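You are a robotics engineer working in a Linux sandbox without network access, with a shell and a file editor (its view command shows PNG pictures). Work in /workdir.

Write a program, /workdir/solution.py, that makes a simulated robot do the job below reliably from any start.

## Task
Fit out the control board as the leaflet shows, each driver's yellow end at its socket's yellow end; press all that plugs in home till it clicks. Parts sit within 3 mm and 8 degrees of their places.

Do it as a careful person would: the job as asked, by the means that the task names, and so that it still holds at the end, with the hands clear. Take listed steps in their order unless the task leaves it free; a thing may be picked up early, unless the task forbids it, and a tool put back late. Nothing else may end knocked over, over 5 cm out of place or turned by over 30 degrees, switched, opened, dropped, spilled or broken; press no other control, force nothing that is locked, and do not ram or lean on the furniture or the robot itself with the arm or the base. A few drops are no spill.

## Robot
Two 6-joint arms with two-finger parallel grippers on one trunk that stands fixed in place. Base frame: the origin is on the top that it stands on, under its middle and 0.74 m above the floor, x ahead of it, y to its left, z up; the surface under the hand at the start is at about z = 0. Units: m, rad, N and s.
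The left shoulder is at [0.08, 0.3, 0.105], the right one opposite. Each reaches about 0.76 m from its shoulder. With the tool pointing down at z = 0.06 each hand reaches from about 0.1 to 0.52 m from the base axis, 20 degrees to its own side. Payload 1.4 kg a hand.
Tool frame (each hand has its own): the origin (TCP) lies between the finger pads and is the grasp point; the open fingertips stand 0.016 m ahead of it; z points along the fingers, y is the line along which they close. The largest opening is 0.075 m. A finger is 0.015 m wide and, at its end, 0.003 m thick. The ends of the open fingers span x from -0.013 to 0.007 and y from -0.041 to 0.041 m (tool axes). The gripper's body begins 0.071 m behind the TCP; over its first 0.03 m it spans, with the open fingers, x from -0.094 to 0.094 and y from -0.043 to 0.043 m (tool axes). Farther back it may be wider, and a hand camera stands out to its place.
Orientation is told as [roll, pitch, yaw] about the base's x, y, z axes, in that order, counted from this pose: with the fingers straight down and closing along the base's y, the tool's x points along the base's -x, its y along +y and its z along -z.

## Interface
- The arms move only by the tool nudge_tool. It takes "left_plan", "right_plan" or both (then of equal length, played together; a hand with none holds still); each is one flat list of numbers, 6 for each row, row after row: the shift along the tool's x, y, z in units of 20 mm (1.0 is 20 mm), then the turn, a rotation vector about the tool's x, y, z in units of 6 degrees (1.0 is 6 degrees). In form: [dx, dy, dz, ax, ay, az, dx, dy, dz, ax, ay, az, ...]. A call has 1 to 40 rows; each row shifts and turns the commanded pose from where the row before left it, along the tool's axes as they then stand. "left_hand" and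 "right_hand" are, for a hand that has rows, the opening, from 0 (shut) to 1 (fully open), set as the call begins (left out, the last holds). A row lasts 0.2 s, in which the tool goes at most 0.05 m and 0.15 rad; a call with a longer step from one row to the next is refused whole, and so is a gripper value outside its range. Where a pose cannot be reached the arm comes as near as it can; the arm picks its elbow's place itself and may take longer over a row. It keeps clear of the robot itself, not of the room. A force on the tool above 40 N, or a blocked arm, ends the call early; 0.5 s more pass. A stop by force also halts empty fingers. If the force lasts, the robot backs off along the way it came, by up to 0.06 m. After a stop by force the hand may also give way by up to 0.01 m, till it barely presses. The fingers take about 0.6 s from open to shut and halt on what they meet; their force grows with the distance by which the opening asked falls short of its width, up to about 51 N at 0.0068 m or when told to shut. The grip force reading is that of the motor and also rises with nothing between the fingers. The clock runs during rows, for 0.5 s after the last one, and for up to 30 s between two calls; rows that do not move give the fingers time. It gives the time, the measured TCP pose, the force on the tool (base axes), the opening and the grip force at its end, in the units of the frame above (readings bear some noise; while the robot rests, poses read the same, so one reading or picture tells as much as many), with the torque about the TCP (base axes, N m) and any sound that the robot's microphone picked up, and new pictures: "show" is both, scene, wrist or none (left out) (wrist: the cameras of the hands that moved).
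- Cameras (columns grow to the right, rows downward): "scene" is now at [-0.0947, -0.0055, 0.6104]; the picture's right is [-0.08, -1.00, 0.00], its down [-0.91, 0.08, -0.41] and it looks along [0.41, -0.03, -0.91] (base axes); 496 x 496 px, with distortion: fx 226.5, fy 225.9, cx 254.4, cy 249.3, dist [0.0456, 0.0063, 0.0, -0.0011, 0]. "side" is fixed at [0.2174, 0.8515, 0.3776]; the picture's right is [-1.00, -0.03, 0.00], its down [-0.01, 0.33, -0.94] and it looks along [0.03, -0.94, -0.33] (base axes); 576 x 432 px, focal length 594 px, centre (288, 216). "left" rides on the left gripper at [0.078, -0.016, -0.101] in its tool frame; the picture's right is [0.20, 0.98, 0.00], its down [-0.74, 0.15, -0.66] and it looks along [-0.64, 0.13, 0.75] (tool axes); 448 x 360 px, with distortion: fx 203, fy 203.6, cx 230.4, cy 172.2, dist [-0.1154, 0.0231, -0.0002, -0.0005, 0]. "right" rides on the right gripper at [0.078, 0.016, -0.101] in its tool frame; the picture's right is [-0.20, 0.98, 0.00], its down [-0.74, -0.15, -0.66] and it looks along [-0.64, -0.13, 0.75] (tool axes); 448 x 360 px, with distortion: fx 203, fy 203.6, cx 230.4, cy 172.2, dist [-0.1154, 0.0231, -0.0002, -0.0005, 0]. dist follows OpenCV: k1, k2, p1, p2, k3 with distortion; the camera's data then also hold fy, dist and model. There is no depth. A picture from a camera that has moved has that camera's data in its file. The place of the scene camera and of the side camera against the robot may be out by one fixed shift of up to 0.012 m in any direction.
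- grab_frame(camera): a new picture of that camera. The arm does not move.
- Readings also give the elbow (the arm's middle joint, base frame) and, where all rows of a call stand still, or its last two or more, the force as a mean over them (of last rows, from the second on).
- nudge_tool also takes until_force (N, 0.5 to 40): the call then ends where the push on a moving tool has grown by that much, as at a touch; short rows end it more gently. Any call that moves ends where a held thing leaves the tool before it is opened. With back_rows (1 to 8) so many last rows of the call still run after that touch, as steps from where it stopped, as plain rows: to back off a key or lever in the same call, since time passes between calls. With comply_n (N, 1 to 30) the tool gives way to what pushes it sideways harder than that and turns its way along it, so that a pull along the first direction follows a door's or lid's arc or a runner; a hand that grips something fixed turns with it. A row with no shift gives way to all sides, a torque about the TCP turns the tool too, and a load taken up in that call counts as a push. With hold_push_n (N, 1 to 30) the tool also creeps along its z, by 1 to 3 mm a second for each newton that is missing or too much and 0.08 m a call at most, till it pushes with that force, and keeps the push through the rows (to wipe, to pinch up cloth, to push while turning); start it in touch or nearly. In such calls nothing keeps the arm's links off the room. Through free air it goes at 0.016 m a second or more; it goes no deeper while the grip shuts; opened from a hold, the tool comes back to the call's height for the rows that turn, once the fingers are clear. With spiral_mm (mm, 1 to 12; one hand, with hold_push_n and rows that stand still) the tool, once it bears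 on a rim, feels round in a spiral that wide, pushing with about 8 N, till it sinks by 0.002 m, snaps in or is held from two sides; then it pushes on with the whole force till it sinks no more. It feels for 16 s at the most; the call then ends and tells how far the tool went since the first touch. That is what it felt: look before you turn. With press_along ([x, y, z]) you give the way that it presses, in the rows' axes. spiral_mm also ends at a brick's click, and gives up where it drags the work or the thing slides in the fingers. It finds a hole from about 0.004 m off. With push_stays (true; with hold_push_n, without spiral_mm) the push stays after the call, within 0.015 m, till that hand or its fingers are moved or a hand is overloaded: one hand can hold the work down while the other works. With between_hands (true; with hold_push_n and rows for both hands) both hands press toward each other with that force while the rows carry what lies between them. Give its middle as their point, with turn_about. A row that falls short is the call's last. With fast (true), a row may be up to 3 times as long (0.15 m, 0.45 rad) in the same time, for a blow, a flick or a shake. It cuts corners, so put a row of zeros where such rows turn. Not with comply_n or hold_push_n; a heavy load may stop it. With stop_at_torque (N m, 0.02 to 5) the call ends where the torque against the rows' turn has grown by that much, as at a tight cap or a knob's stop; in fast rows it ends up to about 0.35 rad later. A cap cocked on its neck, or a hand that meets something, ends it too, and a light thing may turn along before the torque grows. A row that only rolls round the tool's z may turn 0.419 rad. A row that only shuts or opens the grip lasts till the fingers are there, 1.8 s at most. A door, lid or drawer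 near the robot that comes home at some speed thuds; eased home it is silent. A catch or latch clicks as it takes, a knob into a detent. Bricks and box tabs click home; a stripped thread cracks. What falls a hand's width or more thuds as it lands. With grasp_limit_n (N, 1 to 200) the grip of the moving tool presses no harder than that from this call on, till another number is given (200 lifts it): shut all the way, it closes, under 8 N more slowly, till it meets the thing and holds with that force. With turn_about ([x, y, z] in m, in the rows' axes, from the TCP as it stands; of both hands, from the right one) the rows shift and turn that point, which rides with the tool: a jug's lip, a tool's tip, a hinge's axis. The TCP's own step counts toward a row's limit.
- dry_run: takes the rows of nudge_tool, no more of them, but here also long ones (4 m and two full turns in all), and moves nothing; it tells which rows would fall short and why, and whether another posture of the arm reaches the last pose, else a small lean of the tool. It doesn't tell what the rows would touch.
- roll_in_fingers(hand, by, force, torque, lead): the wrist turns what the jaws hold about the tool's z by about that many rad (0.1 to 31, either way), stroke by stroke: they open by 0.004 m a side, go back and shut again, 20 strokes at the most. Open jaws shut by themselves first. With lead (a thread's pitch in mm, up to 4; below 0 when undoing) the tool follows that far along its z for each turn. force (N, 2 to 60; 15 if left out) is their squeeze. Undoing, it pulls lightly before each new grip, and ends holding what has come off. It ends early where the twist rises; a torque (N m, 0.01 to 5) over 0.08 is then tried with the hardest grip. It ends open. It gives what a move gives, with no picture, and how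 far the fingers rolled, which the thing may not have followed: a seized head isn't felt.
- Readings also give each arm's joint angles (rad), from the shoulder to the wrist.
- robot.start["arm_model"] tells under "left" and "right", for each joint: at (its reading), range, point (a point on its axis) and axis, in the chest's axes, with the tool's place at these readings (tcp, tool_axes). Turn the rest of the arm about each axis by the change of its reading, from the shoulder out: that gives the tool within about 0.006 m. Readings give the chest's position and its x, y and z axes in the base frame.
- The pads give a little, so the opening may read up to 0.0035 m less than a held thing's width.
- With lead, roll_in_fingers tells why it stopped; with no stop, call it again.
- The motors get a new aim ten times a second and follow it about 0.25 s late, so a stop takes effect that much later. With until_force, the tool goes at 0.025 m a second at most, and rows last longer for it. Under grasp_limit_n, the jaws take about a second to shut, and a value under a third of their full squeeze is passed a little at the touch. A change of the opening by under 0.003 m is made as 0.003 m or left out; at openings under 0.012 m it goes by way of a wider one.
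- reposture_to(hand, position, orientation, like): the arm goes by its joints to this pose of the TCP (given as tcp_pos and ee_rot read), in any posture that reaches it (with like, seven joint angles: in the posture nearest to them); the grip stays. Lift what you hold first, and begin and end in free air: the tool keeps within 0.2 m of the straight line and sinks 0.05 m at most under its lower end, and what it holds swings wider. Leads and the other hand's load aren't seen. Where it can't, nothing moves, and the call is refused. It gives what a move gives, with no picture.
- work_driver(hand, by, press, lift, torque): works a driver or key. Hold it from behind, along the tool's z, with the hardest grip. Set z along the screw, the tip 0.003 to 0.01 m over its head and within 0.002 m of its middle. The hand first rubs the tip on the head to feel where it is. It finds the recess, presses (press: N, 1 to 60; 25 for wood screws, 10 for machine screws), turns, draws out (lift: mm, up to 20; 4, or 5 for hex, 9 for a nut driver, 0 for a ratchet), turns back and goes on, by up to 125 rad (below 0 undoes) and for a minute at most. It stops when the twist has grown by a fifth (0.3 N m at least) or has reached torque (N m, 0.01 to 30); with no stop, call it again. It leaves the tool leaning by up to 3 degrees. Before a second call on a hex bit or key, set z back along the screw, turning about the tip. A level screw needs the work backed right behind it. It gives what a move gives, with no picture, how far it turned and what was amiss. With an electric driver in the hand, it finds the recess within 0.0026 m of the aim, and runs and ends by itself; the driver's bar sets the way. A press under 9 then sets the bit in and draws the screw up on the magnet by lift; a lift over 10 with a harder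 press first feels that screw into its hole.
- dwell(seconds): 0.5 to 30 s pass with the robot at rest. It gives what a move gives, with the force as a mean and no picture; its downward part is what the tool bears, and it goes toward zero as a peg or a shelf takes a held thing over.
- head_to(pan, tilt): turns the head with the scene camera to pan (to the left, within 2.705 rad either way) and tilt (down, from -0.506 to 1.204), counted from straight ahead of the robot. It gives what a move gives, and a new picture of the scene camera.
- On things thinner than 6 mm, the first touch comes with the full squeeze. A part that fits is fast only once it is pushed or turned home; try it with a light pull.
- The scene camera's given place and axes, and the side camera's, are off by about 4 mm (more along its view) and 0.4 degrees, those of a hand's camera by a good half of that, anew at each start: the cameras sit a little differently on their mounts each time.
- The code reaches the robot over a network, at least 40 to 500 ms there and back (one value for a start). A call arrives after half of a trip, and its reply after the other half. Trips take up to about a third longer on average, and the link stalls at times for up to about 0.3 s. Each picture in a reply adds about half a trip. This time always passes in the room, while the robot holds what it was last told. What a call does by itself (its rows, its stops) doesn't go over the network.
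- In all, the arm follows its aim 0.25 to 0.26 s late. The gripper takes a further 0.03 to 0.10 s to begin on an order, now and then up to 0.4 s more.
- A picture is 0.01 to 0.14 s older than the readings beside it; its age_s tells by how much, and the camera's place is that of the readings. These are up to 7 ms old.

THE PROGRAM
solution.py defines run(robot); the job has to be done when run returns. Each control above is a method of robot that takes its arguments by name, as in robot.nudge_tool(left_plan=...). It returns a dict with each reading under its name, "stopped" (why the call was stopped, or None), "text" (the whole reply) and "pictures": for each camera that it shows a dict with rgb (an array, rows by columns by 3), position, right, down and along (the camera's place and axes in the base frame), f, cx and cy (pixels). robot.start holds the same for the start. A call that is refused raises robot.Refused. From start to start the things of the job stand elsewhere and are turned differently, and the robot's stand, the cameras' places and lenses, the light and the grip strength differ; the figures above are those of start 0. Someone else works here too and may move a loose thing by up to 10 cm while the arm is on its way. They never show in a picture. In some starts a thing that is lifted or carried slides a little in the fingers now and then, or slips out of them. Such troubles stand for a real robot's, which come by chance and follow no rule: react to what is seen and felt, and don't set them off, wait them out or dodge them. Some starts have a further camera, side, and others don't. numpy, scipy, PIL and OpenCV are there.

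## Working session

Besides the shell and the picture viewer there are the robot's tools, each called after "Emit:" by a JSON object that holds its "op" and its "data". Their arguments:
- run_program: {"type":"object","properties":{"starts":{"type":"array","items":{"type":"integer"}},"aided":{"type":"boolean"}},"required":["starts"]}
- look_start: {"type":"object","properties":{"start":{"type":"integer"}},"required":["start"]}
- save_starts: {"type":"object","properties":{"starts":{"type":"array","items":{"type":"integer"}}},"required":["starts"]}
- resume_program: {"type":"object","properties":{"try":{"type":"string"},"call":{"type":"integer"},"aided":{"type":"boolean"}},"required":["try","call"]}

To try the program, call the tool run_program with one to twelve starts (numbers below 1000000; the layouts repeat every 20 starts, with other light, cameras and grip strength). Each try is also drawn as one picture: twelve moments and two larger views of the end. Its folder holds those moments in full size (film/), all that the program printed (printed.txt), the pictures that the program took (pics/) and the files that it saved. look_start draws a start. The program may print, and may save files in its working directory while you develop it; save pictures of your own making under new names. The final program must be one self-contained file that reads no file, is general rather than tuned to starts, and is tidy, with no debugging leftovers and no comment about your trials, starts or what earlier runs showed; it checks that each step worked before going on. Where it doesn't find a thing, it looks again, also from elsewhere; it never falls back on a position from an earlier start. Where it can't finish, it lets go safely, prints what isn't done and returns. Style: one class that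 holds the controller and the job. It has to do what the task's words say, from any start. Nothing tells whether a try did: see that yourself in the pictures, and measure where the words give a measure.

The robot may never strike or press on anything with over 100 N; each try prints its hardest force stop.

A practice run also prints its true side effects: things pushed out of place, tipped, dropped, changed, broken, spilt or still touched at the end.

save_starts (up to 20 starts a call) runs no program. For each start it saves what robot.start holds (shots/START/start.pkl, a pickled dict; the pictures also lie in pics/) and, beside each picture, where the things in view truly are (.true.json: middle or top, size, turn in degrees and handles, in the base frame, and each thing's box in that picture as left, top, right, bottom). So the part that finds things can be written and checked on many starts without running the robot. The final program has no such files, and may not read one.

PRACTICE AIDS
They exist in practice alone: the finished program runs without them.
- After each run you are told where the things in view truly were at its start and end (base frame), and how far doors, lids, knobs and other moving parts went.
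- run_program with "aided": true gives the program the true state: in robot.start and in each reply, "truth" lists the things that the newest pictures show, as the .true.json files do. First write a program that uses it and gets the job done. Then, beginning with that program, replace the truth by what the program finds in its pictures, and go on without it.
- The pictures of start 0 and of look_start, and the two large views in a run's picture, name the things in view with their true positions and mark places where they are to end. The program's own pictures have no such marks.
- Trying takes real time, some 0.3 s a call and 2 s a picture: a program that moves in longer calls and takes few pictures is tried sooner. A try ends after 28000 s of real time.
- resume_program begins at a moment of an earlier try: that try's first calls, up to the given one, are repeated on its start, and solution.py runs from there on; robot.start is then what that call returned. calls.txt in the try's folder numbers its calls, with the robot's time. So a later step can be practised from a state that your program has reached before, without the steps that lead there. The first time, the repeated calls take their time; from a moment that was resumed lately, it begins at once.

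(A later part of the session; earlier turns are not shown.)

```bash
cd /workdir; ls; wc -l src/*.py dev/*.py; cat solution.py; cat src/a_geometry.py
```

```text
dev
pics
runs
shots
solution.py
src
start0
v
   190 src/a_geometry.py
   100 src/b_shapes.py
   178 src/c_models.py
   381 src/d_vision.py
   224 src/e_filter.py
   129 src/f_motion.py
    99 src/g_survey.py
   199 src/h_parts.py
   136 src/i_grasps.py
    12 dev/armerr.py
    22 dev/armerr2.py
    69 dev/base.py
    74 dev/fake.py
    38 dev/fitb.py
    19 dev/fitb2.py
    10 dev/fitb3.py
    14 dev/fitb4.py
    15 dev/fitf.py
    40 dev/fitf2.py
    25 dev/fitp.py
    32 dev/fitt.py
    69 dev/models.py
    20 dev/mont.py
    24 dev/prep11.py
     5 dev/prep12.py
    41 dev/rec.py
    15 dev/rect.py
    22 dev/replay4.py
    30 dev/shapefit.py
    17 dev/surv.py
    12 dev/t1.py
     8 dev/t10.py
     8 dev/t11.py
    11 dev/t12.py
    19 dev/t13.py
     7 dev/t14.py
    21 dev/t15.py
    25 dev/t16.py
    30 dev/t17.py
    20 dev/t18.py
    10 dev/t19.py
    10 dev/t2.py
    11 dev/t20.py
    13 dev/t21.py
    21 dev/t22.py
    18 dev/t23.py
    12 dev/t3.py
     7 dev/t4.py
    24 dev/t5.py
    27 dev/t6.py
    13 dev/t7.py
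    24 dev/t8.py
    32 dev/t9.py
    24 dev/tcoarse.py
    19 dev/tcol.py
     6 dev/tfake.py
    11 dev/tfing.py
     7 dev/tleaf.py
    44 dev/tour.py
    13 dev/tplan.py
   250 dev/vis.py
  3006 total
import sys; sys.path[:0]=['/workdir/dev']
from rec import *
from h_parts import *
def run(robot):
    cv2.setNumThreads(1); robot=Recorder(robot); j=Job(); j.setup(robot); logger(j)
    j.first_look(); j.find_parts()
    for h in HANDS: j.rest(h)
    save(j,f'job_{robot.n}.pkl'); print('missing',[p.name for p in j.parts if p.X is None],'cpu',int(time.process_time()))
"""Fits out the control board with two arms.

Everything is found by matching drawn models against the pictures. One Kalman filter holds the places of all
things and the errors of both arms. A part that lies the wrong way for its socket is passed from hand to hand
till one hand can plug it in. Models are written in mm; all else is in m, rad and N.
"""
import cv2
import numpy as np

F32 = np.float32
MM = 1e-3
X_AXIS, Y_AXIS, Z_AXIS = np.eye(3)
SKEW = -np.cross(np.eye(3)[:, None], np.eye(3)).reshape(3, 9)
DOWN = np.diag([-1.0, 1.0, -1.0])


class Record:
    """Named values."""

    def __init__(self, **values):
        vars(self).update(values)


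# ---------------------------------------------------------------- poses

def norm(v):
    return np.linalg.norm(v, axis=-1)


def unit(v):
    return np.asarray(v, float) / norm(v)[..., None]


def rot(v):
    """Rotation matrices of rotation vectors."""
    v = np.asarray(v, float)
    angle = norm(v)[..., None, None] + 1e-12
    cross = (v @ SKEW).reshape(v.shape + (3,))
    return np.eye(3) + np.sin(angle) / angle * cross + (1 - np.cos(angle)) / angle ** 2 * (cross @ cross)


def spin(axis, angle):
    return rot(np.multiply.outer(angle, axis))


def turn_of(R):
    """Rotation vectors of rotation matrices."""
    vectors = [cv2.Rodrigues(r)[0] for r in np.reshape(R, (-1, 3, 3))]
    return np.reshape(vectors, R.shape[:-1])


def facing(d):
    """A rotation whose z axis is d."""
    d = unit(d)
    x = unit(np.cross(np.where(abs(d[..., 1:2]) < 0.9, Y_AXIS, X_AXIS), d))
    return np.stack([x, np.cross(d, x), d], -1)


def pose(R=np.eye(3), p=(0, 0, 0)):
    M = np.zeros(np.broadcast_shapes(np.shape(R)[:-2], np.shape(p)[:-1]) + (4, 4))
    M[..., :3, :3], M[..., :3, 3], M[..., 3, 3] = R, p, 1
    return M


def shifted(M, d):
    return pose(M[..., :3, :3], M[..., :3, 3] + d)


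def inv(M):
    R = np.swapaxes(M[..., :3, :3], -1, -2)
    return pose(R, -(R @ M[..., :3, 3:])[..., 0])


def carry(M, points):
    """Points (or one point) of a frame, or of each of many frames, in the outer frame."""
    points = np.asarray(points)
    origin = M[..., :3, 3] if points.ndim == 1 else M[..., None, :3, 3]
    return points @ np.swapaxes(M[..., :3, :3], -1, -2) + origin


def twist(d, pivot):
    """The motion that turns by d[3:] about the pivot and shifts by d[:3]."""
    R = rot(d[..., 3:])
    return pose(R, d[..., :3] + pivot - R @ pivot)


def gap(A, B, pivot):
    """The twist about the pivot that takes B to A."""
    D = A @ inv(B)
    return np.concatenate([carry(D, pivot) - pivot, turn_of(D[..., :3, :3])], -1)


def straight(A, B, step=0.03, turn=0.12):
    """Poses on the straight way from A to B."""
    d = gap(B, A, A[:3, 3])
    rows = max(1, int(np.ceil(max(norm(d[:3]) / step, norm(d[3:]) / turn))))
    return twist(np.linspace(0, 1, rows + 1)[:, None] * d, A[:3, 3]) @ A


def scatter(shift, turn, R=np.eye(3)):
    """Covariance of a twist with these deviations along the axes of R."""
    axes = np.kron(np.eye(2), R)
    return axes @ np.diag(np.r_[np.broadcast_to(shift, 3), np.broadcast_to(turn, 3)] ** 2) @ axes.T


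def cheapest_way(cost):
    """The cheapest chain of at most six steps from node 0 to node 1, or None."""
    total, ways = cost[0].copy(), [[0, k] for k in range(len(cost))]
    for _ in range(5):
        longer = total[:, None] + cost
        ways = [ways[j] + [k] if longer[j, k] < total[k] else ways[k] for k, j in enumerate(longer.argmin(0))]
        total = np.minimum(total, longer.min(0))
    return ways[1] if np.isfinite(total[1]) else None


# ---------------------------------------------------------------- arms

HANDS = ('left', 'right')
OTHER = {'left': 'right', 'right': 'left'}
SIDE = {'left': 1, 'right': -1}
SHOULDER, UPPER_ARM, FOREARM, WRIST = 0.02, 0.264, 0.25224, 0.074
TOOL = np.array([0.044, 0, 0.1663])
JOINT_AXES = np.array([Z_AXIS, Y_AXIS, Y_AXIS, Y_AXIS, X_AXIS, Z_AXIS])
LINKS = np.array([SHOULDER * X_AXIS, UPPER_ARM * Z_AXIS, FOREARM * Z_AXIS, WRIST * Z_AXIS, 0 * Z_AXIS, TOOL])
LINK_MASSES = np.array([0, 1.3, 0.9, 0.45, 0.35, 0.7])
JOINT_LOW = np.array([-2.5, -1.5359, 0.25, -1.2957, -1.45, -2.0595])
JOINT_HIGH = np.array([2.5, 2.0595, 2.8141, 1.7760, 1.45, 2.0595])
FULL_OPENING = 0.075


def arm_base(hand):
    return np.array([0.06, 0.3 * SIDE[hand], 0.105])


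def link_frames(hand, q):
    """The frames at the six joints, each turned with its link, and last that of the tool."""
    turns, M, frames = pose(rot(q[..., None] * JOINT_AXES)), pose(p=arm_base(hand)), []
    for k, link in enumerate(pose(p=LINKS)):
        frames.append(M @ turns[..., k, :, :])
        M = frames[-1] @ link
    return np.stack(frames + [M], -3)


def tool_at(hand, q):
    return link_frames(hand, q)[..., -1, :, :]


def joints_for(hand, M):
    """Joint angles for tool poses, and the room left to the nearest limit (below 0: out of reach)."""
    R = M[..., :3, :3]
    wrist, z = M[..., :3, 3] - R @ TOOL - arm_base(hand), R[..., 2]
    swing = np.arctan2(wrist[..., 1], wrist[..., 0])
    c, s = np.cos(swing), np.sin(swing)
    pitch = np.arctan2(-c * z[..., 0] - s * z[..., 1], -z[..., 2]) + np.pi
    yaw = np.arcsin(np.clip(s * z[..., 0] - c * z[..., 1], -1, 1))
    axis = np.stack([c * np.cos(pitch), s * np.cos(pitch), -np.sin(pitch)], -1)
    roll = -np.arctan2((axis * R[..., 1]).sum(-1), (axis * R[..., 0]).sum(-1))
    out = norm(wrist[..., :2]) - SHOULDER - WRIST * np.sin(pitch)
    up = wrist[..., 2] - WRIST * np.cos(pitch)
    stretch = (out ** 2 + up ** 2 - UPPER_ARM ** 2 - FOREARM ** 2) / (2 * UPPER_ARM * FOREARM)
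    elbow = np.arccos(np.clip(stretch, -1, 1))
    lift = np.arctan2(out, up) - np.arctan2(FOREARM * np.sin(elbow), UPPER_ARM + FOREARM * np.cos(elbow))
    q = np.stack([swing, lift, elbow, pitch - lift - elbow, yaw, roll], -1)
    return q, np.minimum(q - JOINT_LOW, JOINT_HIGH - q).min(-1) - np.maximum(stretch - 1, 0)


def gravity_torques(hand, q):
    frames = link_frames(hand, q)
    joints = frames[..., :6, :3, 3]
    centres = joints + (frames[..., :6, :3, :3] @ (LINKS / 2)[..., None])[..., 0]
    moment = np.cumsum((centres * LINK_MASSES[:, None])[..., ::-1, :], -2)[..., ::-1, :]
    lever = moment - joints * np.cumsum(LINK_MASSES[::-1])[::-1, None]
    axes = (frames[..., :6, :3, :3] @ JOINT_AXES[..., None])[..., 0]
    return 9.81 * (axes[..., 1] * lever[..., 0] - axes[..., 0] * lever[..., 1])


def rows_for(path):
    """The plan of nudge_tool that leads along tool poses."""
    steps = inv(path[:-1]) @ path[1:]
    return np.c_[steps[:, :3, 3] / 0.02, turn_of(steps[:, :3, :3]) / np.radians(6)]


def tool_reading(reply, hand):
    roll, pitch, yaw = reply[hand + '_ee_rot']
    return pose(spin(Z_AXIS, yaw) @ spin(Y_AXIS, pitch) @ spin(X_AXIS, roll) @ DOWN, reply[hand + '_tcp_pos'])


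def camera_reading(picture):
    u, _, vt = np.linalg.svd(np.array([picture['right'], picture['down'], picture['along']]).T)
    return pose(u @ vt, picture['position'])
```

```bash
cd /workdir; cat src/b_shapes.py src/c_models.py
```

```text
from a_geometry import *


# ---------------------------------------------------------------- shapes

PAINT = dict(
    unknown=(0, 0, 0), blue=(42, 80, 138), red=(150, 33, 27), yellow=(185, 140, 36), white=(190, 170, 148),
    black=(46, 39, 32), gold=(135, 98, 40), steel=(168, 152, 134), orange=(200, 99, 36), purple=(80, 46, 104),
    green=(58, 141, 71), scarlet=(196, 56, 50), pcb=(45, 95, 60), case=(150, 150, 155), slot=(15, 15, 15),
    cream=(205, 195, 170), terminal=(65, 135, 80), pink=(195, 118, 122), grey=(130, 120, 110),
    ply=(225, 186, 140), paper=(218, 193, 166), wood=(205, 160, 115), ivory=(218, 196, 172), finger=(62, 58, 55),
    shield=(160, 130, 96), grain=(190, 134, 88))


def span(centre, size):
    return centre - size / 2, centre + size / 2


def piece(verts, normals, sides, paint):
    verts, normals = np.array(verts) * MM, unit(normals)
    return Record(verts=verts, normals=normals, offsets=(verts @ normals.T).max(0), sides=sides, paint=paint)


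def wedge(low, high, paint='unknown'):
    """The body between two rectangles, each (z, x0, x1, y0, y1)."""
    k = np.subtract(high[1:], low[1:]) / (high[0] - low[0])
    normals = [[-1, 0, k[0]], [1, 0, -k[1]], [0, -1, k[2]], [0, 1, -k[3]], [0, 0, -1], [0, 0, 1]]
    return piece([[x, y, r[0]] for r in (low, high) for x in r[1:3] for y in r[3:]], normals, range(6), paint)


def block(x, y, z, paint='unknown'):
    return wedge((z[0], *x, *y), (z[1], *x, *y), paint)


def rod(x, y, radius, z, paint, faces=10):
    angles = np.arange(faces) * 2 * np.pi / faces
    corner = radius / np.sqrt(np.sinc(2 / faces))
    verts = [[x + corner * np.cos(a), y + corner * np.sin(a), h] for a in angles + np.pi / faces for h in z]
    normals = np.r_[np.c_[np.cos(angles), np.sin(angles), 0 * angles], [-Z_AXIS, Z_AXIS]]
    return piece(verts, normals, [6] * faces + [4, 5], paint)


def solid(pieces, bounds=None, **more):
    """A shape of convex pieces; bounds are six-sided pieces that stand for it in collision checks.

    Faces of one paint that look the same way share a key, as they share their shade. Key 0 is the background,
    key 1 what cannot be predicted.
    """
    keys = [('wood', -1), ('unknown', 0)]
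    for p in pieces:
        own = [(p.paint, side * (p.paint != 'unknown')) for side in p.sides]
        keys += [k for k in dict.fromkeys(own) if k not in keys]
        p.ids = np.array([keys.index(k) for k in own], np.uint8)
    verts = np.vstack([p.verts for p in pieces])
    middle = (verts.min(0) + verts.max(0)) / 2
    names = sorted({k[0] for k in keys[2:]})
    bounds = bounds or pieces
    shape = Record(
        pieces=pieces, keys=keys, verts=verts, middle=middle, radius=norm(verts - middle).max(), names=names,
        firsts=np.cumsum([0] + [len(p.verts) for p in pieces[:-1]]), stencils=None, grasps=None,
        colours=np.array([PAINT[k[0]] for k in keys], F32),
        named=np.array([[paint == name and side >= 0 for name in names] for paint, side in keys], F32),
        planes=np.array([np.c_[p.normals, -p.offsets] for p in bounds]), corners=np.array([p.verts for p in bounds]))
    if 'kind' in more:
        shape.skin = skin(shape.corners, shape.radius / 6)
        shape.core = middle - Z_AXIS * verts[:, 2].min() / 2
    vars(shape).update(more)
    return shape


def walls_of(shape, X):
    """The bounds of a shape at a pose: their planes and their corners."""
    return shape.planes @ inv(X), carry(X, shape.corners)


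def joined(walls):
    return tuple(np.concatenate(part) for part in zip(*walls))


def clearance(walls, points, radii=0, beyond=0.03):
    """How far each set of balls stays off the walls, counted up to a distance."""
    planes, corners = walls
    flat = points.reshape(-1, 3)
    reach = beyond + np.max(radii)
    near = ((corners.min(1) < flat.max(0) + reach) & (corners.max(1) > flat.min(0) - reach)).all(1)
    coords, room = np.vstack([flat.T, np.ones(len(flat))]).astype(F32), np.full(len(flat), reach, F32)
    for sides in planes[near].astype(F32):
        np.minimum(room, (sides @ coords).max(0), out=room)
    return np.minimum((room.reshape(points.shape[:-1]) - radii).min(-1), beyond)


def skin(corners, step):
    """Points on the surface of six-sided pieces."""
    points = []
    for c in np.reshape(corners, (-1, 2, 2, 2, 3)):
        counts = [int(norm(np.diff(c, axis=k)).max() / step) + 2 for k in range(3)]
        w = [np.linspace([1, 0], [0, 1], n) for n in counts]
        inner = np.pad(np.ones(np.subtract(counts, 2), bool), 1)
        points.append(np.einsum('ai,bj,ck,ijkd->abcd', *w, c)[~inner])
    return np.vstack(points)
from b_shapes import *


# ---------------------------------------------------------------- the robot's own shape

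# Cross-sections of a finger from its tip back: z, x from, x to, inner face, outer face.
FINGER = ((15.2, -3.4, 6.5, 0, 2.5), (13.7, -5.3, 6.9, 0, 2.8), (-7.5, -24.2, 6.8, 0.3, 6.4),
          (-22.3, -37.4, 7.1, 1.3, 11.1), (-47.3, -59.6, 7.1, 2.7, 21.8), (-57.3, -81, 6, 3.5, 27.1),
          (-64, -92, 7, 3.5, 28))
TIP = np.array([1.5, 0, 15.2]) * MM


def hand_shape(hand, inner, outer=None):
    """A hand with its fingers at an opening, or with the room they sweep between two openings."""
    inner, outer = inner / MM / 2, (outer or inner) / MM / 2
    pieces = []
    for side in (-1, 1):
        cuts = [(z, x0, x1, *sorted((side * (inner + y0), side * (outer + y1)))) for z, x0, x1, y0, y1 in FINGER]
        pieces += [wedge(low, high, 'finger' if low[0] > -50 else 'unknown') for high, low in zip(cuts, cuts[1:])]
    body = [block((-96, 9), span(0, 2 * max(48, outer + 30)), (-100, -60)), block((-76, -12), (-32, 32), (-170, -100))]
    camera = [block((64, 98), span(-16 * SIDE[hand], 30), (-121, -87)),
              block((-12, 70), span(-8 * SIDE[hand], 28), (-135, -105))]
    return solid(pieces + body + camera, blunt=0.1)


def hand_balls(hand, steps):
    """Points on a shut hand with their radii, and the side to which each moves as it opens."""
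    corners = hand_shape(hand, 0).corners
    groups = [([1], 0, -1), ([7], 0, 1), ([0], 0, -1), ([6], 0, 1), ([2, 3], 1, -1), ([8, 9], 1, 1),
              ([4], 2, -1), ([10], 2, 1), ([12, 13, 14, 15], 2, 0)]
    rows = [(*point, (0, 2 * MM, 5 * MM)[level], side)
            for which, level, side in groups for point in skin(corners[which], steps[level])]
    rows = np.unique(np.round(rows, 4), axis=0)
    return Record(points=rows[:, :3], radii=rows[:, 3], sides=rows[:, 4:] * Y_AXIS / 2)


ARM_SHAPES = [solid([block((-48, 48), (-48, 48), (-105, 45))]), solid([block((-45, 45), (-42, 42), (-45, 305))]),
              solid([block((-55, 45), (-38, 38), (-40, 285))]), solid([block((-75, 45), (-42, 42), (-35, 110))])]
ARM_BALLS = [(1, (0.1, 0.18, 0.264), 0.05), (2, (0.07, 0.13, 0.19, 0.25), 0.042), (3, (0.037, 0.074), 0.045)]
STAND = solid([block((-120, 65), (-50, 50), (0, 700))] + [block((15, 105), span(y, 220), (0, 20)) for y in (-305, 305)]
              + [block((10, 110), span(y, 100), (0, 100)) for y in (-300, 300)])
TABLE = solid([block((-300, 1200), (-1200, 1200), (-300, 0))])
BACKDROP = solid([block((-9000, 9000), (-9000, 9000), (3000, 3100), 'wood')])


# ---------------------------------------------------------------- the things of the job

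HALF_TURN = pose(np.diag([-1.0, -1.0, 1.0]))
DRIVER_SOCKETS, FUSE_HOLDERS = (-72, -36, 0, 36, 72), (-88, -56, -24)


def slot(x, y, width, length, top):
    return block(span(x, width), span(y, length), (top - 1, top + 0.02), 'slot')


def board_shape():
    """The control board: x runs toward the extruder socket, y toward the terminals."""
    body = [block((-125, 125), (-85, 85), (0, 34), 'case'), block((-112.3, 112.3), (-72.2, 72.2), (38.4, 40), 'pcb'),
            block(span(22, 30.3), span(-43, 30.3), (40, 51.1), 'black'),
            block(span(72, 9.3), span(-43, 28.3), (40, 49.1), 'cream')]
    details = [slot(72, -43, 2.7, 22.2, 49.1), block(span(90, 13.35), (-85.02, -84), span(18, 5.5), 'slot')]
    details += [block(span(5.5 * k - 20, 2.8), (-85.02, -84), span(16, 17.1), 'slot') for k in range(12)]
    marks = [(10, -33, 51), (34, -33, 51), (72, -39, 49), (90, -85, 18), (-20, -85, 16), (40, -85, 16)]
    bounds = [block((-82, 82), (46, 70), (40, 51.1))]
    for x in DRIVER_SOCKETS:
        body += [block(span(x, 19.5), span(26, 27.4), (40, 49), 'black')]
        details += [slot(x - 6.35, 26, 2.9, 21.6, 49), slot(x + 6.35, 26, 2.9, 21.6, 49),
                    block(span(x, 19.54), span(38.2, 3.04), (40, 49.1), 'yellow'),
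                    rod(x, 50, 3.55, (40, 49.2), 'black'), rod(x, 50, 3.55, (49.2, 49.5), 'white'),
                    block(span(x, 18), span(65.5, 9), (40, 51.1), 'terminal')]
        marks += [(x, 42, 49), (x, 12, 49), (x, 65, 51)]
    for x in FUSE_HOLDERS:
        body += [block(span(x, 9.3), span(-43, 23.3), (40, 50.1), 'black')]
        details += [slot(x, -43, 2.9, 16.8, 50.1)]
        marks += [(x, -38, 50)]
    for x, width, length in ((-80, 7.8, 5.8), (-50, 11.8, 5.8), (-2, 15.8, 15.8), (44, 9.9, 7.9), (82, 14, 6)):
        details += [block(span(x, width), span(-13 if x == -80 else -12, length), (40, 41.7), 'black')]
        marks += [(x, -12, 42)]
    for s in (-1, 1):
        details += [rod(s * 102, 26, 5.5, (40, 43.1), 'steel'), rod(s * 102, 26, 2.3, (40, 59.5), 'steel'),
                    slot(22 + s * 8, -43, 2.9, 16.7, 51.1),
                    rod(s * 106, -66, 2.9, (40, 41), 'steel'), rod(s * 106, 66, 2.9, (40, 41), 'steel')]
        bounds += [block(span(s * 102, 6), span(26, 6), (40, 60))]
        marks += [(s * 102, 26, 43), (s * 112, -72, 40), (s * 112, 72, 40), (s * 125, -85, 34)]
    return solid(body + details, body + bounds, marks=np.array(marks) * MM, blunt=0.1)


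def driver_shape(colour):
    """Like every part: the plane z = 0 meets its seat, and it plugs in along -z."""
    body = [block(span(0, 15.2), span(0, 20.3), (2.5, 4.1), 'white'), block(span(0, 14), (5.3, 10), (4.1, 10), 'yellow')]
    details = [block(span(0, 10.4), (-10, 4), (4.1, 7.1), colour)]
    details += [block(span(k * 2.925, 1.3), (-10, 4), (4.1, 16), colour) for k in range(-2, 3)]
    bounds = [block(span(0, 13), (-10, 4), (4.1, 16))]
    for x in (-6.35, 6.35):
        body += [block(span(x, 2.5), span(0, 20.3), (0, 2.5), 'black')]
        details += [block(span(x, 0.64), span((k - 3.5) * 2.54, 0.64), (-6, 0), 'gold') for k in range(8)]
        bounds += [block(span(x, 0.64), span(0, 18.4), (-6, 0))]
    return solid(body + details, body + bounds, kind='driver', colour=colour, twins=[np.eye(4)], plug=6 * MM, blunt=0.1,
                 ups=np.array([X_AXIS, -X_AXIS, Y_AXIS, -Y_AXIS, -Z_AXIS]))


def fuse_shape(colour):
    pieces = [block(span(0, 4), span(0, 18.5), (0, 10.5), colour), block(span(0, 5), span(0, 19), (10.5, 12.5), colour)]
    pieces += [block(span(0, 0.8), span(y, 5.2), (-7, 0), 'steel') for y in (-4.65, 4.65)]
    return solid(pieces, kind='fuse', colour=colour, twins=[np.eye(4), HALF_TURN], plug=7 * MM, blunt=0.1,
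                 ups=np.array([X_AXIS, -X_AXIS]))


def relay_shape():
    pieces = [block(span(0, 28), span(0, 28), (0, 25), 'orange')]
    pieces += [block(span(x, 0.8), span(y, 6.3), (-9, 0), 'steel') for x in (-8, 8) for y in (-4.3, 4.3)]
    return solid(pieces, kind='relay', colour='orange', twins=[np.eye(4), HALF_TURN], plug=9 * MM, blunt=0.1,
                 ups=np.r_[np.eye(3), -np.eye(3)])


def radio_shape():
    pieces = [block(span(0, 1.6), span(0, 25), (0, 22), 'purple'), block(span(0, 6), span(0, 25), (22, 32), 'purple'),
              block(span(0, 1.6), span(0, 21), (-6, 0), 'purple')]
    shield = block(span(0, 3), span(0, 16), (4, 20), 'shield')
    return solid(pieces + [shield], pieces, kind='radio', colour='purple', twins=[np.eye(4), HALF_TURN], plug=6 * MM, blunt=0.1,
                 ups=np.array([X_AXIS, -X_AXIS, Z_AXIS]))


def stick_shape():
    pieces = [block(span(0, 18), span(0, 9), (0, 40), 'ivory'), block(span(0, 12), span(0, 4.5), (-12, 0), 'steel')]
    return solid(pieces, kind='stick', colour='ivory', twins=[np.eye(4), HALF_TURN], plug=12 * MM, blunt=0.1,
                 ups=np.array([Y_AXIS, -Y_AXIS]))


def bridge_shape():
    deck = [block(span(0, 220), span(0, 46), (30, 40), 'grey')]
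    details = [rod(x, 0, 19, (29.98, 40.02), 'black', 16) for x in (-52, 0, 52)]
    details += [rod(x, 0, 5.5, (0, 30), 'grey') for x in (-102, 102)]
    legs = [block(span(x, 11), span(0, 11), (0, 30)) for x in (-102, 102)]
    return solid(deck + details, deck + legs, kind='bridge', colour='grey', twins=[np.eye(4), HALF_TURN], plug=17 * MM,
                 blunt=0.1, ups=np.array([Y_AXIS, -Y_AXIS, Z_AXIS, -Z_AXIS]))


def leaflet_steps():
    """What goes where on the control board, in the leaflet's order."""
    axis_driver = driver_shape('blue')
    rows = [(f'{name} driver', axis_driver, (x, 26, 49)) for name, x in zip(('X', 'Y', 'Z1', 'Z2'), DRIVER_SOCKETS)]
    rows += [('extruder driver', driver_shape('red'), (DRIVER_SOCKETS[-1], 26, 49))]
    rows += [(f'{amps} A fuse', fuse_shape(colour), (x, -43, 50.1))
             for amps, colour, x in zip((10, 15, 30), ('scarlet', 'blue', 'green'), FUSE_HOLDERS)]
    rows += [('relay', relay_shape(), (22, -43, 51.1)), ('radio card', radio_shape(), (72, -43, 49.1)),
             ('memory stick', stick_shape(), (90, -85, 18)), ('fan bridge', bridge_shape(), (0, 26, 43.1))]
    return [Record(name=name, shape=shape, seat=pose(spin(X_AXIS, np.pi / 2 * (shape.kind == 'stick')), np.array(at) * MM))
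            for name, shape, at in rows]


def holder(x, y, width, length, top, slots, long):
    return [block(span(x, width), span(y, length), (9, top), 'pink')] + [slot(x + s, y, 2.9, long, top) for s in slots]


def parts_board_shape(hand):
    """The board with foam holders on one hand's side, its y axis pointing away from the robot."""
    if hand == 'left':
        groups = [holder(x, y, 22.5, 29.3, 19, (-6.35, 6.35), 21.6) for x, y in ((-65, -75), (0, -75), (65, -75), (0, 0))]
        groups += [holder(-40, 75, 30.5, 30.5, 20, (-8, 8), 16.7), holder(55, 60, 12, 29, 19, (0,), 22),
                   [block(span(-65, 29.3), span(0, 22.5), (9, 19), 'pink'), slot(-65, -6.35, 21.6, 2.9, 19),
                    slot(-65, 6.35, 21.6, 2.9, 19)]]
    else:
        groups = [holder(x, -75, 12.5, 25.5, 20, (0,), 16.8) for x in (-80, -30, 20)]
        groups += [[block(span(x, 4), span(55, 4), (9, 12), 'black')] for x in (-102, 102)]
    plate = block(span(0, 210 if hand == 'left' else 250), (-120, 120), (0, 9), 'ply')
    marks = np.r_[[g[0].verts[4:].mean(0) for g in groups], plate.verts[4:]]
    rest = [block(span(80, 12), (-78, -48), (9, 15))] * (hand == 'right')
    return solid([plate] + sum(groups, rest), [plate] + rest + [g[0] for g in groups], marks=marks, blunt=0.25)


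def leaflet_shape():
    """The leaflet leans back from its foot, which runs along its y axis."""
    return solid([wedge((0, 0, 193, -210, 210), (267, 186, 195, -210, 210))])


LEAFLET_FOOT = solid([block((0, 30), (-212, 212), (0, 1), 'paper'), block((-20, 0), (-240, 240), (0, 1), 'wood'),
                      block((0, 30), (-245, -222), (0, 1), 'wood'), block((0, 30), (222, 245), (0, 1), 'wood')])
```

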